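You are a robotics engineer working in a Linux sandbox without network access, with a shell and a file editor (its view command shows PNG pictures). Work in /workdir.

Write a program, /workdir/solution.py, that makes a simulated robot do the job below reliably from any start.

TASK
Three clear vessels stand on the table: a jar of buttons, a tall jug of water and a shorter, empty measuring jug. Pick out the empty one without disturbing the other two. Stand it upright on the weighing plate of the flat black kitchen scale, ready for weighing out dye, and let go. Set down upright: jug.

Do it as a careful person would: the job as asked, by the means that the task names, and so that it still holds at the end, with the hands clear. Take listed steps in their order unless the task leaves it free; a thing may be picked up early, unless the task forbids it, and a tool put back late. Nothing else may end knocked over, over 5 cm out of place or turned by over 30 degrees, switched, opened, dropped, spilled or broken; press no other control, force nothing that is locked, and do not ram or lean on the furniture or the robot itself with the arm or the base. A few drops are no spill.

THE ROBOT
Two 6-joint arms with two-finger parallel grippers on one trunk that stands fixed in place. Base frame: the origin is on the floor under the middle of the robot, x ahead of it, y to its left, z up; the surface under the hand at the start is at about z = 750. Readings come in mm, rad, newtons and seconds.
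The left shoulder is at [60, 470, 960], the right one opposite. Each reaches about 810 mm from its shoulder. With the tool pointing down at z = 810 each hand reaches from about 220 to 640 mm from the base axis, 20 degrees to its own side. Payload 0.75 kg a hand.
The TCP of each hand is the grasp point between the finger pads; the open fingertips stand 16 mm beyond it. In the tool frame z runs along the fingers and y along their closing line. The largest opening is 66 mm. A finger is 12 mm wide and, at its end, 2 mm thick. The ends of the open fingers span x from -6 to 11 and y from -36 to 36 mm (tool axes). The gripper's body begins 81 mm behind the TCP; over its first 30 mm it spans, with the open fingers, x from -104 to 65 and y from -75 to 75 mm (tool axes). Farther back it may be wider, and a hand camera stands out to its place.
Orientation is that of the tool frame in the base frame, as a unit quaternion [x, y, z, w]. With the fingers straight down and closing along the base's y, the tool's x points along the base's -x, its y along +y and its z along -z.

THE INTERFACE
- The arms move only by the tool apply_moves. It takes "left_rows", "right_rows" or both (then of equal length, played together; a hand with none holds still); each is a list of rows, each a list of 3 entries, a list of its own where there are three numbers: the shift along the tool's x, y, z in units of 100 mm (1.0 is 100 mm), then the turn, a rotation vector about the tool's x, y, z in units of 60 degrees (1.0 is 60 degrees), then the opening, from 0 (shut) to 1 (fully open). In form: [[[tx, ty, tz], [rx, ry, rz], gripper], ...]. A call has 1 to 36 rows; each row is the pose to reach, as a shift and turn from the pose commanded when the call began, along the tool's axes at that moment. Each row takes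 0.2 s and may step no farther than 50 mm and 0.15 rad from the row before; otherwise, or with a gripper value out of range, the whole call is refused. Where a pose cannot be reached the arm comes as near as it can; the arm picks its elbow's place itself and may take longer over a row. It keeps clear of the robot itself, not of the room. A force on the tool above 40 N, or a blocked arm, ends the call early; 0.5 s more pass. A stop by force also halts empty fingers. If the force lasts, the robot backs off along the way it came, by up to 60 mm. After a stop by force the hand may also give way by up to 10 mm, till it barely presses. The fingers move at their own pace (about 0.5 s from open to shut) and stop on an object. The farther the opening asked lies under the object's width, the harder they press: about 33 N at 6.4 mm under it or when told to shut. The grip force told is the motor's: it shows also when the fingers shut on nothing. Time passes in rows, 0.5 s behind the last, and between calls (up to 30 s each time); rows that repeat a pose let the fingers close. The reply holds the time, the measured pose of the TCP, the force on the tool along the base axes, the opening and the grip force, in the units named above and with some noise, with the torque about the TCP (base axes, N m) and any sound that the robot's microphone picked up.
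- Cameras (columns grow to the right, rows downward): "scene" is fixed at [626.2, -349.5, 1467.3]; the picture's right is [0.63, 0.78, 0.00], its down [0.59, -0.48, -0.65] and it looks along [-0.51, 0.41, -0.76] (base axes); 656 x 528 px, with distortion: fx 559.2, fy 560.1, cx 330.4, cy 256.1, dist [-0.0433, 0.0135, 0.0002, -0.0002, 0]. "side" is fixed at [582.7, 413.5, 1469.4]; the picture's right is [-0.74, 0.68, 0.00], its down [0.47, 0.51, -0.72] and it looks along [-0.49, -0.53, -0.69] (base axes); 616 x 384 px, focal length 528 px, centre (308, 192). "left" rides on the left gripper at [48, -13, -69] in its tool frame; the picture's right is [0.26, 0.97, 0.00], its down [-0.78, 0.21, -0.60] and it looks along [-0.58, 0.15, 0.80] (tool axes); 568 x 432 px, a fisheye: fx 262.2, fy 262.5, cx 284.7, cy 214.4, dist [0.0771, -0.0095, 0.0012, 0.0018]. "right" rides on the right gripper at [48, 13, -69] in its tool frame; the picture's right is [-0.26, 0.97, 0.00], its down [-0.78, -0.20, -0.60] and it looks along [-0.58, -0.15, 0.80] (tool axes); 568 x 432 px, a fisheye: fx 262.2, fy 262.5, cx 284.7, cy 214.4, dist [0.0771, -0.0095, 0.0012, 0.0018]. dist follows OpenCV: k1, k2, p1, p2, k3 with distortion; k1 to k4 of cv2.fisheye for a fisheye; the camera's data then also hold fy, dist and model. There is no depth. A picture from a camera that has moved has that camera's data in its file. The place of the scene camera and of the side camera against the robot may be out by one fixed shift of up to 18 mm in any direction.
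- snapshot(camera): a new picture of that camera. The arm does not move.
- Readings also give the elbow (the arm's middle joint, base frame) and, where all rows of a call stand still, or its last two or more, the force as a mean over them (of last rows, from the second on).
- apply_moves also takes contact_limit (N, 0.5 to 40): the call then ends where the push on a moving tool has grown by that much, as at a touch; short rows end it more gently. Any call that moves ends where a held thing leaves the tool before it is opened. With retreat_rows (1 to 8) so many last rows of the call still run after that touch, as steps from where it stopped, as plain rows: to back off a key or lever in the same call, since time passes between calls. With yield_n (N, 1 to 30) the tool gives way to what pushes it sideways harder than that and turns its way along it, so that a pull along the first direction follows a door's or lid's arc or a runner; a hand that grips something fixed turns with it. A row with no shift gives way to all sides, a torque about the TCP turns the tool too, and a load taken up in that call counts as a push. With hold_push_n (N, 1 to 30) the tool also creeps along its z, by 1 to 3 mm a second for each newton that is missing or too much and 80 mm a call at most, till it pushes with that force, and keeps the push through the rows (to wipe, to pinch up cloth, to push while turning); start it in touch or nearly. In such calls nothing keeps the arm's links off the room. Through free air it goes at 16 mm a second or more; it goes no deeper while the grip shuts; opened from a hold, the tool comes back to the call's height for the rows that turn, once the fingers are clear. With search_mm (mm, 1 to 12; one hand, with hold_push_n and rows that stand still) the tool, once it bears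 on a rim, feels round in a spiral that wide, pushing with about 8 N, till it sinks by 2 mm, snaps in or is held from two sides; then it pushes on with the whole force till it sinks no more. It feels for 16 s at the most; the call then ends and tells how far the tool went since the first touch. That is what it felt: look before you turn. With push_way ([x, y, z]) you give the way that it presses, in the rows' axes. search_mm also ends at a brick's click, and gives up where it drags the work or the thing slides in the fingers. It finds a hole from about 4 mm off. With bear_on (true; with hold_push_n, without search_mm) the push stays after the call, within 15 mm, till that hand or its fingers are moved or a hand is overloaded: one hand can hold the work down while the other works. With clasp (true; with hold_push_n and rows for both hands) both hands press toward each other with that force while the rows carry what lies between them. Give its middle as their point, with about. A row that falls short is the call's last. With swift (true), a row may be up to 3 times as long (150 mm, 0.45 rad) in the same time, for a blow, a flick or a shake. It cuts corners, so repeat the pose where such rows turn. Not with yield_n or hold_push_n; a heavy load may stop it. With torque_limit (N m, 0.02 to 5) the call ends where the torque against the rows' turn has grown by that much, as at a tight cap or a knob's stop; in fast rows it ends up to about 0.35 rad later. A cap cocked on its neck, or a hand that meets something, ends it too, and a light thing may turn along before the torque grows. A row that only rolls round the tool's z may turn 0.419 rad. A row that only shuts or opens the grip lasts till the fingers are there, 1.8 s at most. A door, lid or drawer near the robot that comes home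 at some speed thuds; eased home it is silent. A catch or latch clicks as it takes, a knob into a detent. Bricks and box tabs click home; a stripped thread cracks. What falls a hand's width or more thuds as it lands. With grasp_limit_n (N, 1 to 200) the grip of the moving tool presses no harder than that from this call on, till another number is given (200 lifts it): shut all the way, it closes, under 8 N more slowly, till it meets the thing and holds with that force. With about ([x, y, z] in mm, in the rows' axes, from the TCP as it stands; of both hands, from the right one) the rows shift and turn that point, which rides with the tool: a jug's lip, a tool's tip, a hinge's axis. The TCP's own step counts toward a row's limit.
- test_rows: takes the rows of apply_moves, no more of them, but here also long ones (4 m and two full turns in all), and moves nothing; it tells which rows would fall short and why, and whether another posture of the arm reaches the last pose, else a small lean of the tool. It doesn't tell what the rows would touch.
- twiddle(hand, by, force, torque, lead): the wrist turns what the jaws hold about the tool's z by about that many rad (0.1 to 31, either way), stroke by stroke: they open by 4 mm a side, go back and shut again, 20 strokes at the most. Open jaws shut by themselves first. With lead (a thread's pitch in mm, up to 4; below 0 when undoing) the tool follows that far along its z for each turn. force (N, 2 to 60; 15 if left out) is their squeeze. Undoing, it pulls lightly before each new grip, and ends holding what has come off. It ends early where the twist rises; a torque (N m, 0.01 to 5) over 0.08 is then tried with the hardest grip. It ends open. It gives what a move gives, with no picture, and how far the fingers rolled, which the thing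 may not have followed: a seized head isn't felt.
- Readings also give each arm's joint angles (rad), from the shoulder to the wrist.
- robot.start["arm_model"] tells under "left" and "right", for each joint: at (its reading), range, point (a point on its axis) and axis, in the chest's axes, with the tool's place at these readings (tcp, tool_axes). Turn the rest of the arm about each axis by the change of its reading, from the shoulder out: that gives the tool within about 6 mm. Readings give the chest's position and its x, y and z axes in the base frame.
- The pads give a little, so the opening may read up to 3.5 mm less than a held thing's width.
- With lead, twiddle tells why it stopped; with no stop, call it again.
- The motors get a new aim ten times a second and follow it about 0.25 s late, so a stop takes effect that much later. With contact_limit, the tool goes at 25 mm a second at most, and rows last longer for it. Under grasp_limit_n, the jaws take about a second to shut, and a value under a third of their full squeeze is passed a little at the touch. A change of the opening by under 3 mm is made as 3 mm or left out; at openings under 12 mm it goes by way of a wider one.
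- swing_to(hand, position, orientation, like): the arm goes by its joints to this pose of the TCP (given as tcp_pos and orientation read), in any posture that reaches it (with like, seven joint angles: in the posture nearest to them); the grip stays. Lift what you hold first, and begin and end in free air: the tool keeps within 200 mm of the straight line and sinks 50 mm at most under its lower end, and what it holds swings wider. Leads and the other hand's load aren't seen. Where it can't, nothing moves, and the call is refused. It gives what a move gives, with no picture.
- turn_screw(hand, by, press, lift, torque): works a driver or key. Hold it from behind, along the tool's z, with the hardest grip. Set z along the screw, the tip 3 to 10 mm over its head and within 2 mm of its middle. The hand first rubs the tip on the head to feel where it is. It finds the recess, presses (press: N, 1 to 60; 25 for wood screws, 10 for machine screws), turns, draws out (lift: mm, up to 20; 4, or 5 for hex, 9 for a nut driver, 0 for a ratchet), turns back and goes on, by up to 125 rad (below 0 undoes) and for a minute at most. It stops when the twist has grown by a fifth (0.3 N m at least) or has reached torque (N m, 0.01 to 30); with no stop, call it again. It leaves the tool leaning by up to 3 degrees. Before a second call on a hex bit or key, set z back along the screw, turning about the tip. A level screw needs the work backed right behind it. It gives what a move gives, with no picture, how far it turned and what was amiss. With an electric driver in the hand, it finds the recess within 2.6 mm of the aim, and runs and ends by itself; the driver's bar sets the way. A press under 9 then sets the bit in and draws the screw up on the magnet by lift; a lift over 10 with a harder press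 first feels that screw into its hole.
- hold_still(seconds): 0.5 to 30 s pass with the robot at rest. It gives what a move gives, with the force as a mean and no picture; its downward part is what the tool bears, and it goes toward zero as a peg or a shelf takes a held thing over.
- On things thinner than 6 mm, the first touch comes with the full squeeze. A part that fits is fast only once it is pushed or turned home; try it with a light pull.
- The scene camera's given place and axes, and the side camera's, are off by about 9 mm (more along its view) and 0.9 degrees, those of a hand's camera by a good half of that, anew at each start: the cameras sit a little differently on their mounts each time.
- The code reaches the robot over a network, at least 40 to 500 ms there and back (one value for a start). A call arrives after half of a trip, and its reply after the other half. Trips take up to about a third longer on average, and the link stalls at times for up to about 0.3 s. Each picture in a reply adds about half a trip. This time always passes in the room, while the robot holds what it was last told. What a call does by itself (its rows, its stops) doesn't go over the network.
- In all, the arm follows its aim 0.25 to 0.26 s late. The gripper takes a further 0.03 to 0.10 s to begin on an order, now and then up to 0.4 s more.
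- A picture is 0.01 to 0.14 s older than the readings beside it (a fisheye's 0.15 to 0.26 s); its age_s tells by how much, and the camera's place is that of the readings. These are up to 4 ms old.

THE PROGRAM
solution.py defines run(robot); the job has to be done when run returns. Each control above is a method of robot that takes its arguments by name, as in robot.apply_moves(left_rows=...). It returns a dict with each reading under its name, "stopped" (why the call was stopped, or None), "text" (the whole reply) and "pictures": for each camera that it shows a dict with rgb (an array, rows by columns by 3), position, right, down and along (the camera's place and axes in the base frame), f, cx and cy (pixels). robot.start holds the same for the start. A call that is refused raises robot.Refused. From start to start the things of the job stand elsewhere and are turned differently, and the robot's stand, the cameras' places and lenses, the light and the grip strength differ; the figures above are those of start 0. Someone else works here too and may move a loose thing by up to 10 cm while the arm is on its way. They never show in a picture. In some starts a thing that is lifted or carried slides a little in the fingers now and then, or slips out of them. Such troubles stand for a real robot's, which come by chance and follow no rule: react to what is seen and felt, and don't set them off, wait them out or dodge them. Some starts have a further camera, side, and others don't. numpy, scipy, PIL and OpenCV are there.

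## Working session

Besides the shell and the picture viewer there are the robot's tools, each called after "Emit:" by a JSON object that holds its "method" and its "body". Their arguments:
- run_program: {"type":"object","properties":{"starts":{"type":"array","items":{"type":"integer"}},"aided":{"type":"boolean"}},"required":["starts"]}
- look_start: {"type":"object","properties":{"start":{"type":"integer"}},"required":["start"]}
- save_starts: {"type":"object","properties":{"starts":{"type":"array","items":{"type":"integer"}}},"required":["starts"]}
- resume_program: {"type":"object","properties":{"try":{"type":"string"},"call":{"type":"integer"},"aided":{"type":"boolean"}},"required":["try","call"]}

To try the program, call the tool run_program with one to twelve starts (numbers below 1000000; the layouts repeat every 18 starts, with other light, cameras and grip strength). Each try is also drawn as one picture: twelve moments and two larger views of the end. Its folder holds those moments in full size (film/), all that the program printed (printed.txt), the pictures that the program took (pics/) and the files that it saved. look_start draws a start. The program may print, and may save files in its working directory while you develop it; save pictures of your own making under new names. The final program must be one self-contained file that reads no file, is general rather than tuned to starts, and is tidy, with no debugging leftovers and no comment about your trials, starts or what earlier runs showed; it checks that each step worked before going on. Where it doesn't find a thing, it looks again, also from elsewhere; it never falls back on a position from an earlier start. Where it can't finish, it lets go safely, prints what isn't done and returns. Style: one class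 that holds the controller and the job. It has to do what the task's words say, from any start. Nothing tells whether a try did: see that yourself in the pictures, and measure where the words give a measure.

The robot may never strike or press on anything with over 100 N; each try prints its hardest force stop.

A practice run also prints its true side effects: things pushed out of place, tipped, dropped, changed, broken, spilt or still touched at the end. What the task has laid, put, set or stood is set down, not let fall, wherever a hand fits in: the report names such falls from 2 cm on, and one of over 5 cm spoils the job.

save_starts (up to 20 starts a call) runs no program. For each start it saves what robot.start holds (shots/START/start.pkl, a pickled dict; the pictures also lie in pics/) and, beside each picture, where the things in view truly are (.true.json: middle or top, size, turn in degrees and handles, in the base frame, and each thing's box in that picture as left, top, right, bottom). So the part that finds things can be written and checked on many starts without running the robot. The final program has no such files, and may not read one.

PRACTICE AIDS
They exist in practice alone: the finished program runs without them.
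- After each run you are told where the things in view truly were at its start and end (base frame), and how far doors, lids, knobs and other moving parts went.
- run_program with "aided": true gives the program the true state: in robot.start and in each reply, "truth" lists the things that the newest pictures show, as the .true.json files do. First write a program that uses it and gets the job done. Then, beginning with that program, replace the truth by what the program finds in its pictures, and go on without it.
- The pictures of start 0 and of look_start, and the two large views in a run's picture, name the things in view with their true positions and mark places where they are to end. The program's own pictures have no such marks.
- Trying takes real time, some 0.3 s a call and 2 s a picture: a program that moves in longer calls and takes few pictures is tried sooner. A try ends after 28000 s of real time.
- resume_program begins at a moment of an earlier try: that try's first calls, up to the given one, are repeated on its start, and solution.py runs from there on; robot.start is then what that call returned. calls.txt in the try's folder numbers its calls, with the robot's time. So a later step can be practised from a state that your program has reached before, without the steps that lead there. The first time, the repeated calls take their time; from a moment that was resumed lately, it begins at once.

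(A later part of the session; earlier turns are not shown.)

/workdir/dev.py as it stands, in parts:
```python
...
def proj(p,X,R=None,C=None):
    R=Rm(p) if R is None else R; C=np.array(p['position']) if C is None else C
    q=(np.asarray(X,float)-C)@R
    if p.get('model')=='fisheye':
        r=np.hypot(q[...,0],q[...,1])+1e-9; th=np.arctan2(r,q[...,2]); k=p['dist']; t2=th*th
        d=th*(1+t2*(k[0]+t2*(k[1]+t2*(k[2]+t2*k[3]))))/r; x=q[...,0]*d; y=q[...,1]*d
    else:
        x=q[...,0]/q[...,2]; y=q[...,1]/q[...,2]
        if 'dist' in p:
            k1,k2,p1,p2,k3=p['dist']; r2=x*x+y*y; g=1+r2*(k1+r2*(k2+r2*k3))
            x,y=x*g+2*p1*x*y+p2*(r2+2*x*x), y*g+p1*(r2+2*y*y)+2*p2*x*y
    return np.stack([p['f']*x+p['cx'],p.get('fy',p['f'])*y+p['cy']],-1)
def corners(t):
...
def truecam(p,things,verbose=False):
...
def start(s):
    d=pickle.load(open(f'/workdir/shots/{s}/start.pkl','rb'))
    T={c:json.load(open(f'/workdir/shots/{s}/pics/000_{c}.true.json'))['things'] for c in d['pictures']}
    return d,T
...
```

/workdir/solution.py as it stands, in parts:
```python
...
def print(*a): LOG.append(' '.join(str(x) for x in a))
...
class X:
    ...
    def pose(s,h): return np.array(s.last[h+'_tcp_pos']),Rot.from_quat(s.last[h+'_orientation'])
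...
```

View /workdir/v/a.png

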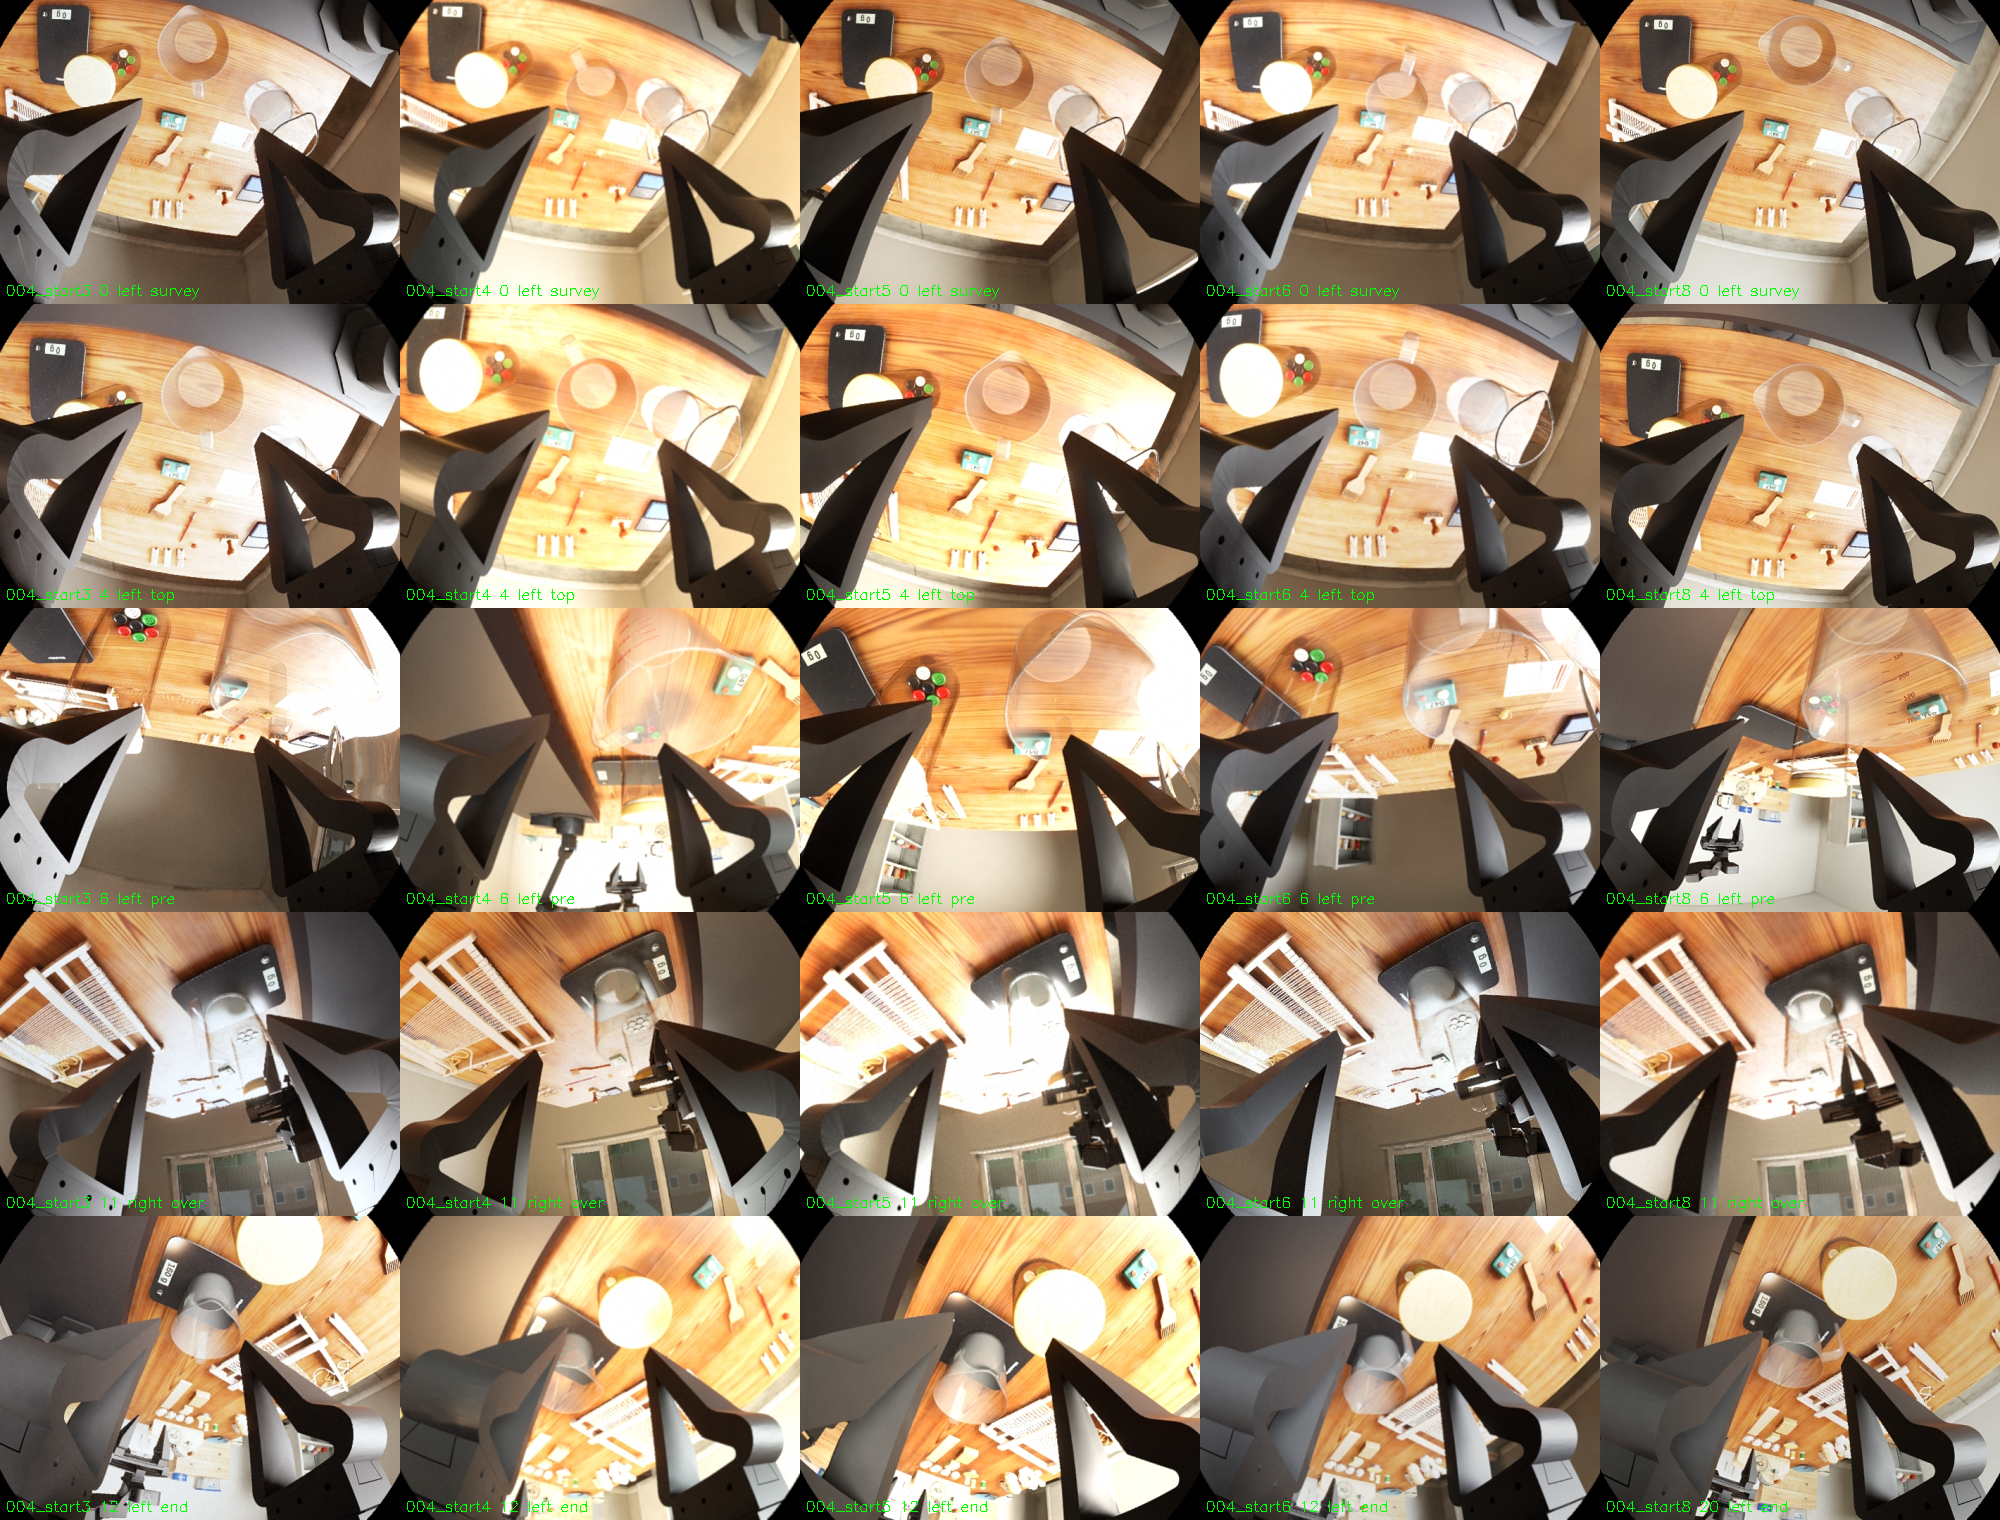

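```bash
cd /workdir; cat >> dev.py <<'E'
def pics(pat,spec):
    for f in sorted(glob.glob(f'/workdir/runs/{pat}/log.pkl')):
        L=pickle.load(open(f,'rb')); T={}
        for c,o,last,tag in L:
            for t in o.get('truth',[]): T[t['name']]=t
        for i,(c,o,last,tag) in enumerate(L):
            for t in o.get('truth',[]): T[t['name']]=t
            if f'{c}:{tag}' in spec.split(): yield f.split('/')[-2]+f'/{i}',o['pictures'][c],dict(T),last
def u2(a): return np.array([np.cos(np.radians(a)),np.sin(np.radians(a)),0])
def jugtrue(T):
    t=T['dye jug']; return np.array(t['centre'])-14.5*u2(t['yaw'])-[0,0,72],t['yaw']
def tile(ims,n,out='v/a.png'):
    ims=[cv2.cvtColor(i,cv2.COLOR_GRAY2BGR) if i.ndim==2 else i for i in ims]
    H=max(i.shape[0] for i in ims);W=max(i.shape[1] for i in ims)
    ims=[cv2.copyMakeBorder(i,0,H-i.shape[0],0,W-i.shape[1],0) for i in ims]
    while len(ims)%n: ims.append(np.zeros_like(ims[0]))
    cv2.imwrite(out,np.vstack([np.hstack(ims[i:i+n]) for i in range(0,len(ims),n)]))
E
cat > t1.py <<'E'
from dev import *
def G(a,s): return cv2.GaussianBlur(a,(0,0),s)
def grads(rgb,s=0.9):
    f=G(rgb.astype(np.float32),s)
    return cv2.Sobel(f,-1,1,0,scale=1/8),cv2.Sobel(f,-1,0,1,scale=1/8)
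def local_white(gx,gy,s=10,floor=0.25):
    W=np.broadcast_to(np.eye(3,dtype=np.float32),gx.shape+(3,))
    O=gx[...,:,None]*gx[...,None,:]+gy[...,:,None]*gy[...,None,:]
    w=1/(1+np.einsum('...ii',O)/25)
    for it in range(2):
        Cv=(G((O*w[...,None,None]).reshape(*gx.shape[:2],9),s)/G(w,s)[...,None]).reshape(O.shape)+floor*np.eye(3,dtype=np.float32)
        W=np.linalg.inv(Cv)
        m=(W*O).sum((-1,-2)); w=(1/(1+m/3)).astype(np.float32)
    return W
ims=[]
L=list(pics('004_start[34]','left:survey scene:survey'))+list(pics('004_start1[12]','left:top scene:survey'))
for n,p,T,last in L:
    j,yaw=jugtrue(T); c=proj(p,j+[0,0,90]).astype(int)
    gx,gy=grads(p['rgb']); W=local_white(gx,gy,floor=0.05)
    m=np.sqrt(np.einsum('...i,...ij,...j',gx,W,gx)+np.einsum('...i,...ij,...j',gy,W,gy))
    e=np.sqrt((gx**2+gy**2).sum(-1))
    for a in(p['rgb'][:,:,::-1].copy(),np.clip(e*20,0,255).astype(np.uint8),np.clip(m*35,0,255).astype(np.uint8)):
        a=cv2.copyMakeBorder(a,120,120,120,120,0)[c[1]+10:c[1]+230,c[0]+10:c[0]+230]
        ims.append(cv2.resize(a,None,fx=1.4,fy=1.4))
tile(ims,6)
E
python3 t1.py
```

```text
(no output)
```

View /workdir/v/a.png

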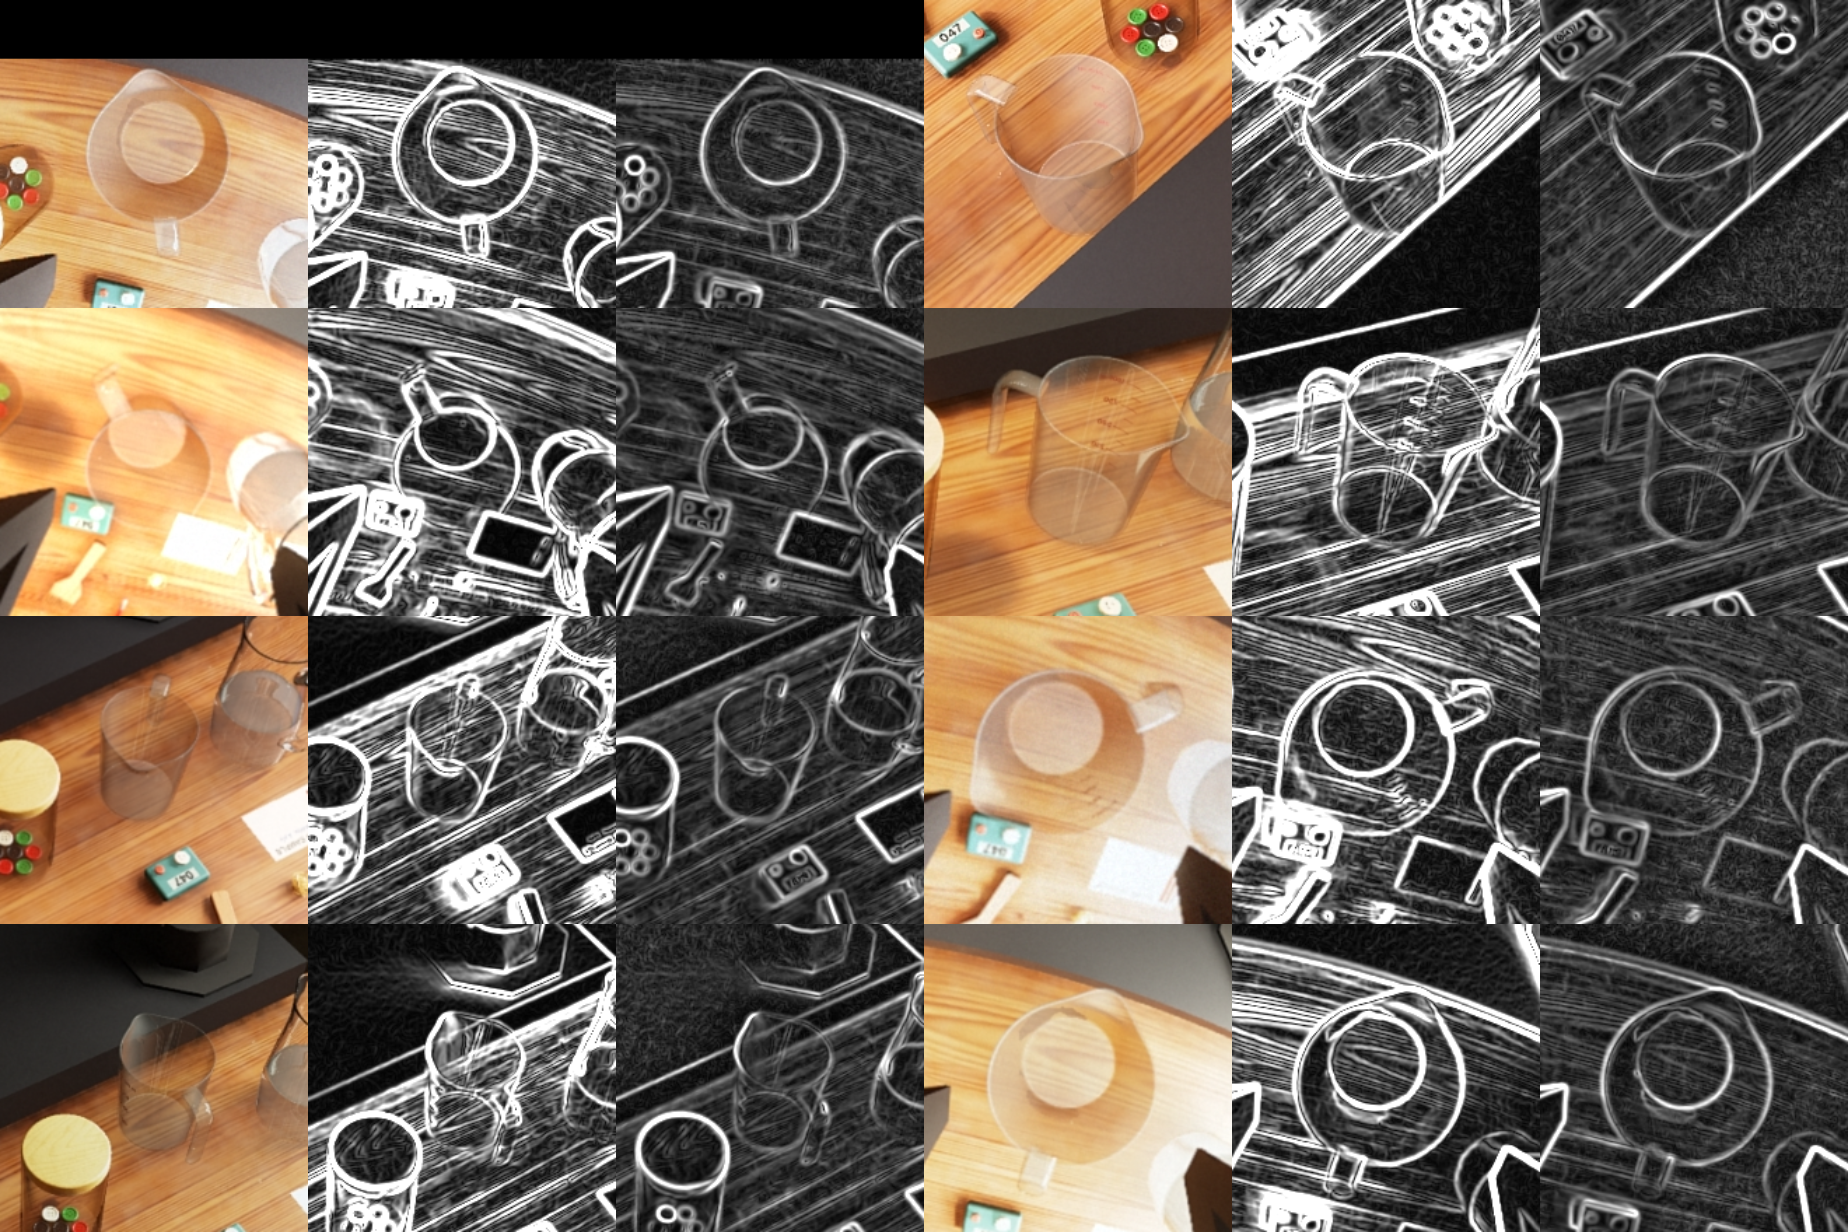

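```bash
cd /workdir; cat > t2.py <<'E'
from dev import *
def plane(p,R,C,o,ex,ey,half,res=0.6):
    g=np.arange(-half,half+1e-6,res); a,b=np.meshgrid(g,g)
    X=np.array(o)+a[...,None]*ex-b[...,None]*np.array(ey)
    u=proj(p,X,R,C).astype(np.float32)
    im=cv2.remap(p['rgb'][:,:,::-1].copy(),u[...,0],u[...,1],cv2.INTER_CUBIC)
    n=len(g); c=n//2
    for k in range(-int(half/10),int(half/10)+1):
        q=int(round(c+k*10/res)); L=7 if k%5==0 else 3
        cv2.line(im,(q,c-L),(q,c+L),(255,128,0),1); cv2.line(im,(c-L,q),(c+L,q),(255,128,0),1)
    return im
ims=[]
def get(s,cam):
    d,T=start(s); p=d['pictures'][cam]; R,C,*_=truecam(p,T[cam]); TT={t['name']:t for c in T for t in T[c]}; return p,R,C,TT
X,Y,Z=np.eye(3)
p,R,C,T=get(14,'scene'); ims.append(plane(p,R,C,np.array(T['kitchen scale']['centre'])+[0,0,9],X,Y,130))
j,yaw=jugtrue(T); ims.append(plane(p,R,C,j+[0,0,100]+10*u2(yaw+90),u2(yaw),Z,130))
p,R,C,T=get(10,'scene'); j,yaw=jugtrue(T); ims.append(plane(p,R,C,j+[0,0,100]+10*u2(yaw+90),u2(yaw),Z,130))
p,R,C,T=get(13,'scene'); w=np.array([340,420,750]); ims.append(plane(p,R,C,w+[0,0,100],X,Z,130))
p,R,C,T=get(6,'left'); 
for z in(210,75,2): ims.append(plane(p,R,C,w+[0,0,z],X,Y,130))
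p,R,C,T=get(9,'scene'); ims.append(plane(p,R,C,w+[0,0,210],X,Y,130))
tile(ims,4)
E
python3 t2.py
```

```text
(no output)
```

View /workdir/v/a.png

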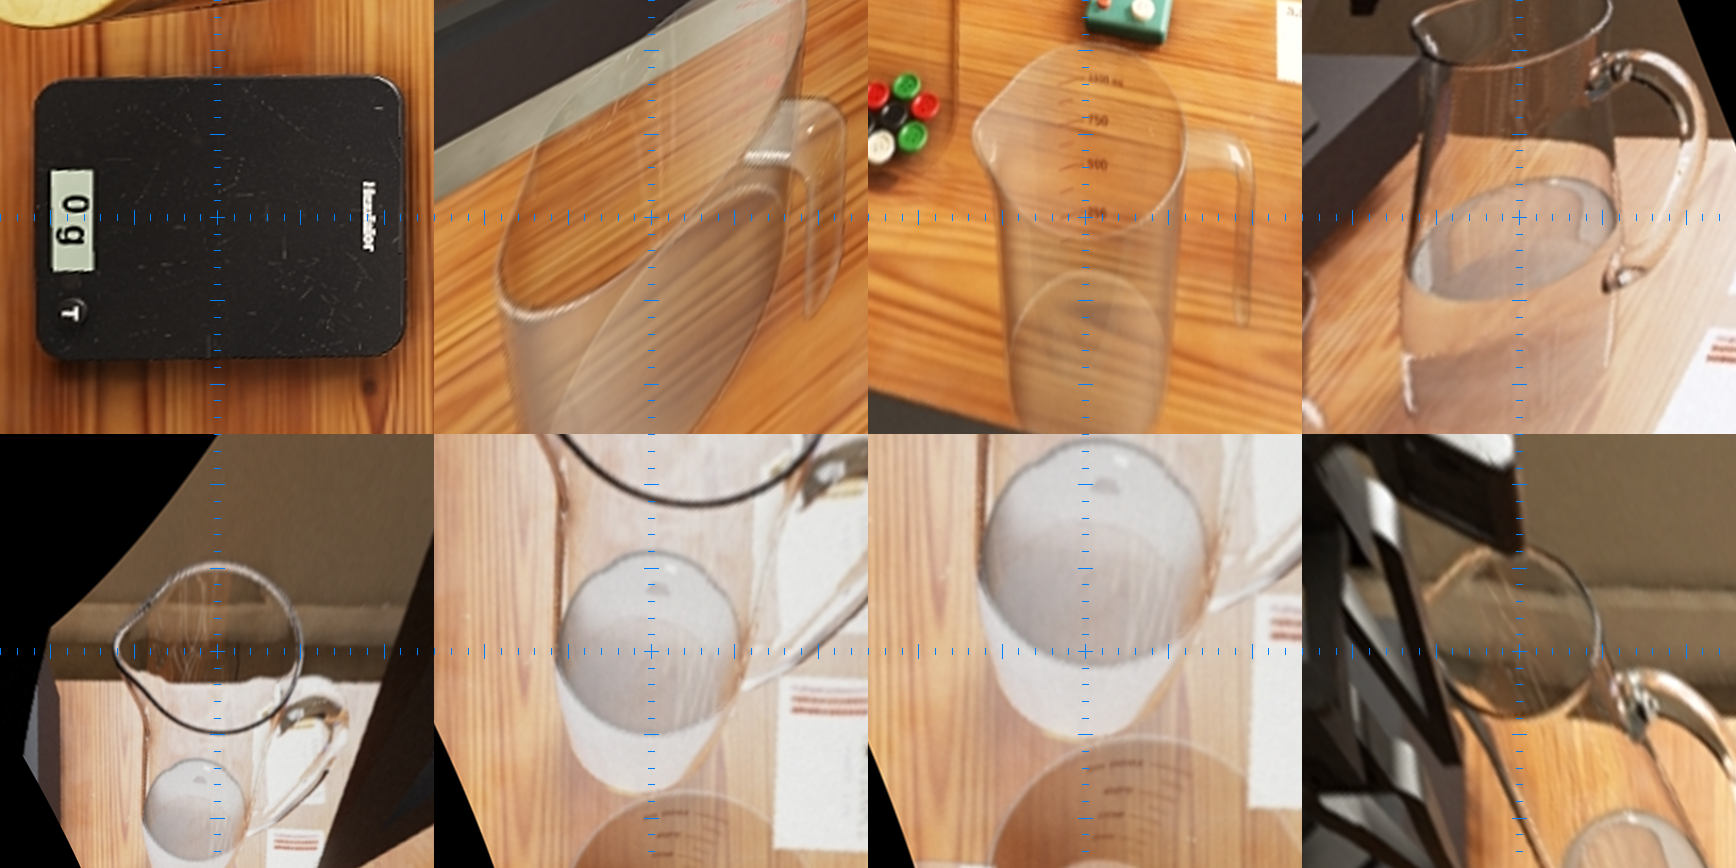

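```bash
cd /workdir; cat > part_vision.py <<'E'
from types import SimpleNamespace

import cv2
import numpy as np
from scipy import fft
from scipy.spatial.transform import Rotation, Slerp

TABLE_Z = 750.0
UP = np.array([0.0, 0.0, 1.0])

# ---------------------------------------------------------------------------------------------
# Shapes (mm).  A thing's pose is [x, y, z, tip about x, tip about y, yaw]: the middle of its
# foot and three angles in degrees.  Handles lie along a thing's +x, the scale's display at -x.
# ---------------------------------------------------------------------------------------------
JUG_HEIGHT, JUG_RADIUS, JUG_HANDLE = 145.0, 58.5, 101.0
JAR_HEIGHT, JAR_RADIUS = 180.0, 50.0
PITCHER_HEIGHT, PITCHER_RADIUS, PITCHER_HANDLE = 210.0, 60.0, 111.0
SCALE_HEIGHT, PLATE_OFFSET = 18.0, 18.0


def ring(radius, z, spout=0.0):
    """A level circle, drawn out to a spout on its -x side."""
    angle = np.radians(np.arange(0, 361, 3))
    r = radius + spout * np.exp(-((angle - np.pi) / 0.36) ** 2)
    return np.column_stack([r * np.cos(angle), r * np.sin(angle), np.full(len(angle), z)])


def rounded_box(length, width, corner, z, x=0.0):
    """A level rectangle with round corners."""
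    points = [(x + sx * (length / 2 - corner) + corner * np.cos(a),
               sy * (width / 2 - corner) + corner * np.sin(a), z)
              for k, (sx, sy) in enumerate([(1, 1), (-1, 1), (-1, -1), (1, -1)])
              for a in np.radians(90 * k + np.arange(0, 91, 15))]
    return np.array(points + points[:1])


def strap(profile, width):
    """The two edges of a handle with this (radius, z) profile."""
    return [np.array([(r, side * width / 2, z) for r, z in profile]) for side in (-1, 1)]


def make_shape(levels, others=(), yaw_step=360, spacing=4.0):
    """Evenly spaced points and tangents on a thing's edges.

    levels are groups of edges, each group at one height; a picture is searched for these.
    others only take part in the fit.
    """
    points, tangents, curves, level = [], [], [], []
    edges = [(k, e) for k, group in enumerate(levels) for e in group] + [(-1, e) for e in others]
    for index, (k, edge) in enumerate(edges):
        run = np.r_[0, np.cumsum(np.linalg.norm(np.diff(edge, axis=0), axis=1))]
        knots = np.linspace(0, run[-1], int(round(run[-1] / spacing)) + 1)
        even = np.column_stack([np.interp(knots, run, edge[:, i]) for i in range(3)])
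        step = np.diff(even, axis=0)
        points.append(even[:-1] + step / 2)
        tangents.append(step / np.linalg.norm(step, axis=1, keepdims=True))
        curves += [index] * len(step)
        level += [k] * len(step)
    points, curves = np.vstack(points), np.array(curves)
    near = np.exp(-0.5 * (np.linalg.norm(points[:, None] - points, axis=2) / spacing / 1.3) ** 2)
    near *= curves[:, None] == curves
    return SimpleNamespace(points=points, tangents=np.vstack(tangents), level=np.array(level),
                           curve=curves, yaws=np.arange(0, 360, yaw_step),
                           along=near / near.sum(axis=1, keepdims=True))


SHAPES = {
    "jug": make_shape(
        [[ring(JUG_RADIUS, JUG_HEIGHT, 13.0), *strap([(61, 140), (94, 140)], 20)], [ring(48.5, 3)]],
        [*strap([(97, 125), (96, 45)], 18), np.array([(100, -9, 126), (100, 9, 126)])], 15),
    "jar": make_shape([[ring(JAR_RADIUS, JAR_HEIGHT - 1)], [ring(47, 4)]]),
    "pitcher": make_shape([[ring(50.5, PITCHER_HEIGHT, 11.0)], [ring(54, 80)]], (), 20),
    "scale": make_shape([[rounded_box(220, 170, 16, SCALE_HEIGHT),
                          rounded_box(26, 60, 1, SCALE_HEIGHT, -87)]], (), 5, 5.0),
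}

# How far poses and cameras may be from what is expected of them (mm and degrees).
STANDING = np.array([200, 200, 0.5, 0.1, 0.1, 60])
HELD = np.array([200, 200, 8, 4, 4, 60])
HAND_CAMERA = np.array([6, 6, 6, 2.5, 2.5, 3.0])
FIXED_CAMERA = np.array([14, 14, 16, 0.8, 0.8, 0.6])


def bearing(degrees):
    return np.array([np.cos(np.radians(degrees)), np.sin(np.radians(degrees)), 0.0])


def azimuth(vector):
    return np.degrees(np.arctan2(vector[1], vector[0]))


def wrap(degrees):
    return (degrees + 180) % 360 - 180


def apart(a, b):
    return float(np.hypot(a[0] - b[0], a[1] - b[1]))


def turn_of(pose):
    tip = cv2.Rodrigues(np.radians([pose[3], pose[4], 0.0]))[0]
    return tip @ cv2.Rodrigues(np.radians([0.0, 0.0, pose[5]]))[0]


def placed(pose, points):
    return points @ turn_of(pose).T + pose[:3]


# ---------------------------------------------------------------------------------------------
# Pictures.  A view's "fix" is the shift and turn, laid out like a pose, that takes the camera
# from where it is said to be to where it truly is.
# ---------------------------------------------------------------------------------------------
def blur(image, sigma):
    return cv2.GaussianBlur(image, (0, 0), sigma)


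def edge_tensor(rgb):
    """Edge strength by direction, measured against the colour changes usual nearby.

    This mutes wood grain and leaves the faint grey edges of clear things standing out.
    """
    smooth = blur(rgb.astype(np.float32), 0.9)
    gx, gy = cv2.Sobel(smooth, -1, 1, 0, scale=1 / 8), cv2.Sobel(smooth, -1, 0, 1, scale=1 / 8)
    outer = gx[..., :, None] * gx[..., None, :] + gy[..., :, None] * gy[..., None, :]
    height, width = rgb.shape[:2]
    small = (width // 4, height // 4)
    weight = 1 / (1 + np.einsum("...ii", outer) / 25)
    for _ in range(2):
        sums = np.dstack([outer.reshape(height, width, 9) * weight[..., None], weight])
        sums = blur(cv2.resize(sums, small, interpolation=cv2.INTER_AREA), 2.5)
        usual = (sums[..., :9] / sums[..., 9:]).reshape(*sums.shape[:2], 3, 3) + 0.05 * np.eye(3)
        metric = np.linalg.inv(usual).reshape(*sums.shape[:2], 9).astype(np.float32)
        metric = cv2.resize(metric, (width, height)).reshape(outer.shape)
        weight = 1 / (1 + (metric * outer).sum(axis=(2, 3)) / 3)
    xx, xy, yy = (np.einsum("...i,...ij,...j", a, metric, b)
                  for a, b in ((gx, gx), (gx, gy), (gy, gy)))
    return blur(np.dstack([xx - yy, 2 * xy, xx + yy]), 0.9)


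def make_view(picture, on_hand):
    u, _, vt = np.linalg.svd(np.array([picture[k] for k in ("right", "down", "along")], float).T)
    return SimpleNamespace(picture=picture, axes=u @ vt, position=np.array(picture["position"]),
                           edges=edge_tensor(picture["rgb"]), on_hand=on_hand,
                           spread=HAND_CAMERA if on_hand else FIXED_CAMERA)


def project(view, points, fix=np.zeros(6)):
    """Pixels of base-frame points."""
    picture = view.picture
    local = (points - view.position - fix[:3]) @ (turn_of(fix) @ view.axes)
    x, y, z = local[..., 0], local[..., 1], local[..., 2]
    if picture.get("model") == "fisheye":
        radius = np.hypot(x, y) + 1e-9
        theta = np.minimum(np.arctan2(radius, z), 1.6)
        gain = theta * np.polyval(np.r_[picture["dist"][::-1], 1], theta ** 2) / radius
        x, y = x * gain, y * gain
    else:
        k1, k2, p1, p2, k3 = picture.get("dist", np.zeros(5))
        x, y = x / np.maximum(z, 1), y / np.maximum(z, 1)
        r2 = np.minimum(x * x + y * y, 1.5)
        gain = 1 + r2 * (k1 + r2 * (k2 + r2 * k3))
        x, y = (x * gain + 2 * p1 * x * y + p2 * (r2 + 2 * x * x),
                y * gain + 2 * p2 * x * y + p1 * (r2 + 2 * y * y))
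    return np.stack([picture["f"] * x + picture["cx"],
                     picture.get("fy", picture["f"]) * y + picture["cy"]], axis=-1)


def sample(image, pixels):
    pixels = np.clip(pixels, -10, 5000).astype(np.float32)
    return cv2.remap(image, pixels[..., 0], pixels[..., 1], cv2.INTER_LINEAR)


def outline(view, shape, pose, fix):
    """Pixels and unit normals of a shape's edge points."""
    pixels = project(view, placed(pose, shape.points), fix)
    step = project(view, placed(pose, shape.points + 0.5 * shape.tangents), fix) - pixels
    return pixels, step[:, ::-1] * [1, -1] / (np.linalg.norm(step, axis=1, keepdims=True) + 1e-9)


def support(view, pixels, normals, offsets):
    """How clear an edge runs across each normal at each offset along it, from 0 to 1."""
    edge = sample(view.edges, pixels[:, None] + offsets[:, None] * normals[:, None])
    nx, ny = normals[:, :1], normals[:, 1:]
    aligned = np.maximum(edge[..., 0] * (nx * nx - ny * ny) + edge[..., 1] * 2 * nx * ny, 0)
    total = edge[..., 2] + 1e-6
    return (aligned / total) ** 4 * total / (total + 8)


def search(view, shape, low, high, count, z=TABLE_Z, cell=2.0):
    """The most likely poses of a standing shape with x, y between low and high."""
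    margin = int(np.abs(shape.points[:, :2]).max() * 1.3 / cell)
    xs, ys = (np.arange(a - margin * cell, b + margin * cell, cell) for a, b in zip(low, high))
    size = [fft.next_fast_len(len(xs)), fft.next_fast_len(len(ys))]
    grid = np.dstack([*np.meshgrid(xs, ys, indexing="ij"), np.zeros((len(xs), len(ys)))])
    slack = np.ones((2 * int((9 if view.on_hand else 4) / cell) + 1,) * 2, np.uint8)
    total, yaw = 0, None
    for level in range(shape.level.max() + 1):
        points, tangents = shape.points[shape.level == level], shape.tangents[shape.level == level]
        pixels = project(view, grid + UP * (z + points[:, 2].mean()))
        edge = sample(view.edges, pixels)
        angle = np.arctan2(edge[..., 1], edge[..., 0]) / 2
        across = pixels[..., 0] * 0j
        for axis, unit in ((0, 1), (1, 1j)):
            slope = np.gradient(pixels, axis=axis)
            across += unit * (slope[..., 0] * np.cos(angle) + slope[..., 1] * np.sin(angle))
        strength = np.hypot(edge[..., 0], edge[..., 1]) / (edge[..., 2] + 8)
        field = fft.fft2((strength * np.exp(2j * np.angle(across))).astype(np.complex64), size)
        scores = []
        for turn in np.exp(1j * np.radians(shape.yaws if level == 0 else [0])):
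            spot = (points[:, 0] + 1j * points[:, 1]) * turn / cell
            kernel = np.zeros(size, np.complex64)
            np.add.at(kernel, (np.rint(spot.real).astype(int), np.rint(spot.imag).astype(int)),
                      -((tangents[:, 0] + 1j * tangents[:, 1]) * turn) ** 2)
            scores.append(fft.ifft2(field * fft.fft2(kernel).conj()).real / len(points))
        if level == 0:
            total, yaw = np.max(scores, axis=0), shape.yaws[np.argmax(scores, axis=0)]
        else:
            total = total + 0.6 * cv2.dilate(scores[0], slack)
    total = total[:len(xs), :len(ys)]
    total[:margin] = total[-margin:] = total[:, :margin] = total[:, -margin:] = -1
    poses = []
    for _ in range(count):
        i, j = np.unravel_index(total.argmax(), total.shape)
        poses.append(np.array([xs[i], ys[j], z, 0, 0, yaw[i, j]]))
        cv2.circle(total, (int(j), int(i)), int(20 / cell), -1, -1)
    return poses


def adjust(sightings, expected, spreads, rounds=6):
    """Poses of things and fixes of views that together fit the sightings' matched edge points.

    expected and spreads hold, by name, each thing's likely pose and how far it may be from that.
    Returns the poses by name and the fixes by id of view.
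    """
    views = {id(s.view): s.view for s in sightings}
    slot = {key: slice(6 * i, 6 * i + 6) for i, key in enumerate([*expected, *views])}
    prior = np.concatenate([*expected.values(), *[np.zeros(6) for _ in views]])
    stiffness = np.concatenate([*spreads.values(), *[v.spread for v in views.values()]]) ** -2.0
    state = prior.copy()
    for s in sightings[::-1]:
        state[slot[s.name]], state[slot[id(s.view)]] = s.pose, s.fix
    for k in range(rounds):
        hessian, gradient = np.diag(stiffness), stiffness * (state - prior)
        for s in sightings:
            index = np.r_[slot[s.name], slot[id(s.view)]]
            misses = np.array([
                ((project(s.view, placed(x[:6], SHAPES[s.name].points), x[6:]) - s.pixels)
                 * s.normals).sum(axis=1)
                for x in state[index] + np.vstack([np.zeros(12), 0.01 * np.eye(12)])])
            slope = (misses[1:] - misses[0]) / 0.01
            weight = s.weights / (1 + (misses[0] / (1.0 + 2.0 ** (rounds - 2 - k))) ** 2)
            hessian[np.ix_(index, index)] += slope * weight @ slope.T
            gradient[index] += slope @ (weight * misses[0])
        state -= np.linalg.solve(hessian, gradient)
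    return {name: state[slot[name]] for name in expected}, {key: state[slot[key]] for key in views}


def track(view, name, pose, fix=np.zeros(6), spread=STANDING, reaches=(7, 5, 3, 2)):
    """Pull a thing's edges from a nearby pose onto those in the picture; returns the sighting."""
    shape = SHAPES[name]
    seen = SimpleNamespace(view=view, name=name, pose=pose, fix=fix)
    for reach in reaches:
        pixels, seen.normals = outline(view, shape, seen.pose, seen.fix)
        offsets = np.arange(-reach, reach + 0.1, 0.25)
        clear = shape.along @ support(view, pixels, seen.normals, offsets)
        best = (clear * np.exp(-0.25 * (offsets / reach) ** 2)).argmax(axis=1)
        seen.pixels = pixels + offsets[best, None] * seen.normals
        seen.weights = 0.5 * clear.max(axis=1) ** 2
        poses, fixes = adjust([seen], {name: pose}, {name: spread}, rounds=3)
        seen.pose, seen.fix = poses[name], fixes[id(view)]
    pixels, normals = outline(view, shape, seen.pose, seen.fix)
    seen.clear = support(view, pixels, normals, np.array([-0.75, 0, 0.75])).max(axis=1)
    seen.score = float(seen.clear.mean() - 0.004 * ((seen.fix / view.spread) ** 2).sum())
    return seen
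E
cat >> dev.py <<'E'
def truth_poses(T):
    P={}
    if 'dye jug' in T:
        j,yaw=jugtrue(T); P['jug']=np.r_[j,0,0,yaw]
    c=np.array(T['kitchen scale']['centre']); P['scale']=np.array([c[0],c[1],750,0,0,0.])
    P['jar']=np.array([c[0]+20,c[1]+180,750,0,0,0.]); P['pitcher']=np.array([c[0]+20,c[1]+560,750,0,0,0.])
    return P
def draw(V,seen,im=None,k=2,col=None):
    if im is None: im=cv2.resize(seen.view.picture['rgb'][:,:,::-1],None,fx=k,fy=k,interpolation=cv2.INTER_CUBIC)
    px,_=V.outline(seen.view,V.SHAPES[seen.name],seen.pose,seen.fix)
    for q,c in zip(px,seen.clear):
        if abs(q).max()<3000: cv2.circle(im,(int(round((q[0]+.5)*k-.5)),int(round((q[1]+.5)*k-.5))),1,col or ((0,200,0) if c>0.3 else (255,0,0)),-1)
    return im
E
cat > t3.py <<'E'
from dev import *
import part_vision as V,time,sys
np.set_printoptions(suppress=True,linewidth=200)
for n,p,T,last in pics('004_start*',sys.argv[1]):
    t0=time.time(); v=V.make_view(p,p.get('model')=='fisheye'); P=truth_poses(T); t1=time.time()
    out=f'{n:16s}'
    for name in V.SHAPES:
        S=[V.track(v,name,c) for c in V.search(v,V.SHAPES[name],(150,-400),(600,650),4)]
        good=[s for s in S if V.apart(s.pose,P[name])<45]; bad=[s for s in S if V.apart(s.pose,P[name])>=45]
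        g=max(good,key=lambda s:s.score,default=None); b=max(bad,key=lambda s:s.score,default=None)
        out+=f'| {name[:3]} '+(f'{g.score:.2f} {V.apart(g.pose,P[name]):2.0f} {V.wrap(g.pose[5]-P[name][5]):4.0f}' if g else '--          ')
        out+=' x'+(f'{b.score:.2f}'+(min(P,key=lambda k:V.apart(P[k],b.pose))[:3] if min(V.apart(P[k],b.pose) for k in P)<50 else '   ') if b else '       ')
    print(out,f'{t1-t0:.1f} {time.time()-t1:.1f}')
E
python3 t3.py left:survey;  python3 t3.py scene:survey
```

```text
004_start10/0   | jug 0.42  3    0 x0.26jar| jar 0.35  3   -1 x0.46jug| pit 0.37  8   -5 x0.30jar| sca 0.53  3   -1 x0.30    0.1 1.4
004_start11/0   | jug 0.21  9   12 x0.29   | jar 0.44 12  -14 x0.27jug| pit 0.26 22  123 x0.24jar| sca 0.29 43   -4 x0.33    0.1 1.8
004_start12/0   | jug 0.35  9  -12 x0.23jar| jar 0.39  2   21 x0.44jug| pit 0.31 30   -6 x0.32jar| sca 0.54 27   -2 x0.37    0.1 1.5
004_start2/0    | jug 0.40  5    6 x0.22   | jar 0.35 34    0 x0.43jug| pit 0.39 30    6 x0.34pit| sca 0.32  9    7 x0.54sca 0.1 1.4
004_start3/0    | jug 0.42  4    0 x0.24jar| jar 0.37 21   -5 x0.42jug| pit 0.36 12   -3 x0.30jar| sca 0.53 20   -0 x0.39    0.1 1.3
004_start4/0    | jug 0.24  5  160 x0.33   | jar 0.50  4    3 x0.33jug| pit 0.37 19   -0 x0.27jar| sca 0.53  6   -2 x0.35    0.1 1.2
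004_start5/0    | jug 0.32  9 -129 x0.21jar| jar 0.30  7  -27 x0.33jug| pit 0.33 15    1 x0.28jug| sca 0.56 14    1 x0.41    0.1 1.6
004_start6/0    | jug 0.27  2    2 x0.30   | jar 0.48 20    4 x0.31jug| pit 0.42 10    6 x0.16jar| sca 0.59 24    3 x0.40    0.1 1.6
004_start8/0    | jug 0.49  6    1 x0.34   | jar 0.48 10   -2 x0.52jug| pit 0.40  6    1 x0.36jar| sca 0.60 11    0 x0.30    0.1 1.5
004_start9/0    | jug 0.41  9   -2 x0.33   | jar 0.49 15  -19 x0.39jug| pit 0.30 12  112 x0.40jar| sca 0.43 31   -2 x0.36    0.2 1.4
004_start10/1   | jug 0.27 16   -2 x0.20jar| jar 0.36 29   -4 x0.17   | pit --           x0.36   | sca 0.67 23    1 x0.39    0.2 1.5
004_start11/1   | jug 0.25 23   -1 x0.26   | jar 0.46 30   -1 x0.23   | pit 0.37 32  -39 x0.42jar| sca 0.65 14    0 x0.36sca 0.2 1.5
004_start12/1   | jug 0.23  9   -4 x0.27   | jar 0.48  8    0 x0.24pit| pit 0.39 11  -24 x0.43   | sca 0.66 22    0 x0.35sca 0.2 2.1
004_start2/1    | jug 0.32  2    1 x0.26   | jar 0.44 12    1 x0.20   | pit --           x0.48   | sca 0.63  9   -0 x0.38sca 0.2 1.3
004_start3/1    | jug 0.32  3    2 x0.26   | jar 0.41  6   -3 x0.21   | pit --           x0.43   | sca 0.60 15   -0 x0.36sca 0.2 1.5
004_start4/1    | jug 0.29  8    6 x0.30   | jar 0.49 15    1 x0.12jug| pit --           x0.45   | sca 0.72 14    0 x0.33    0.2 1.4
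004_start5/1    | jug --           x0.25   | jar 0.41  9   -1 x0.24pit| pit 0.41 26   -1 x0.30jar| sca 0.63 14   -0 x0.41    0.2 1.7
004_start6/1    | jug 0.23 22   88 x0.40   | jar 0.42 23   42 x0.13jug| pit --           x0.44jar| sca 0.68 16    0 x0.25    0.2 1.3
004_start8/1    | jug 0.27 26   -0 x0.22   | jar 0.41 21   -2 x0.23   | pit 0.40 13  -16 x0.35   | sca 0.65 21   -0 x0.39    0.1 1.3
004_start9/1    | jug 0.22 19    8 x0.28   | jar 0.47 14    6 x0.23   | pit 0.36 20   -1 x0.42jar| sca 0.65 15    1 x0.40    0.1 1.4
```

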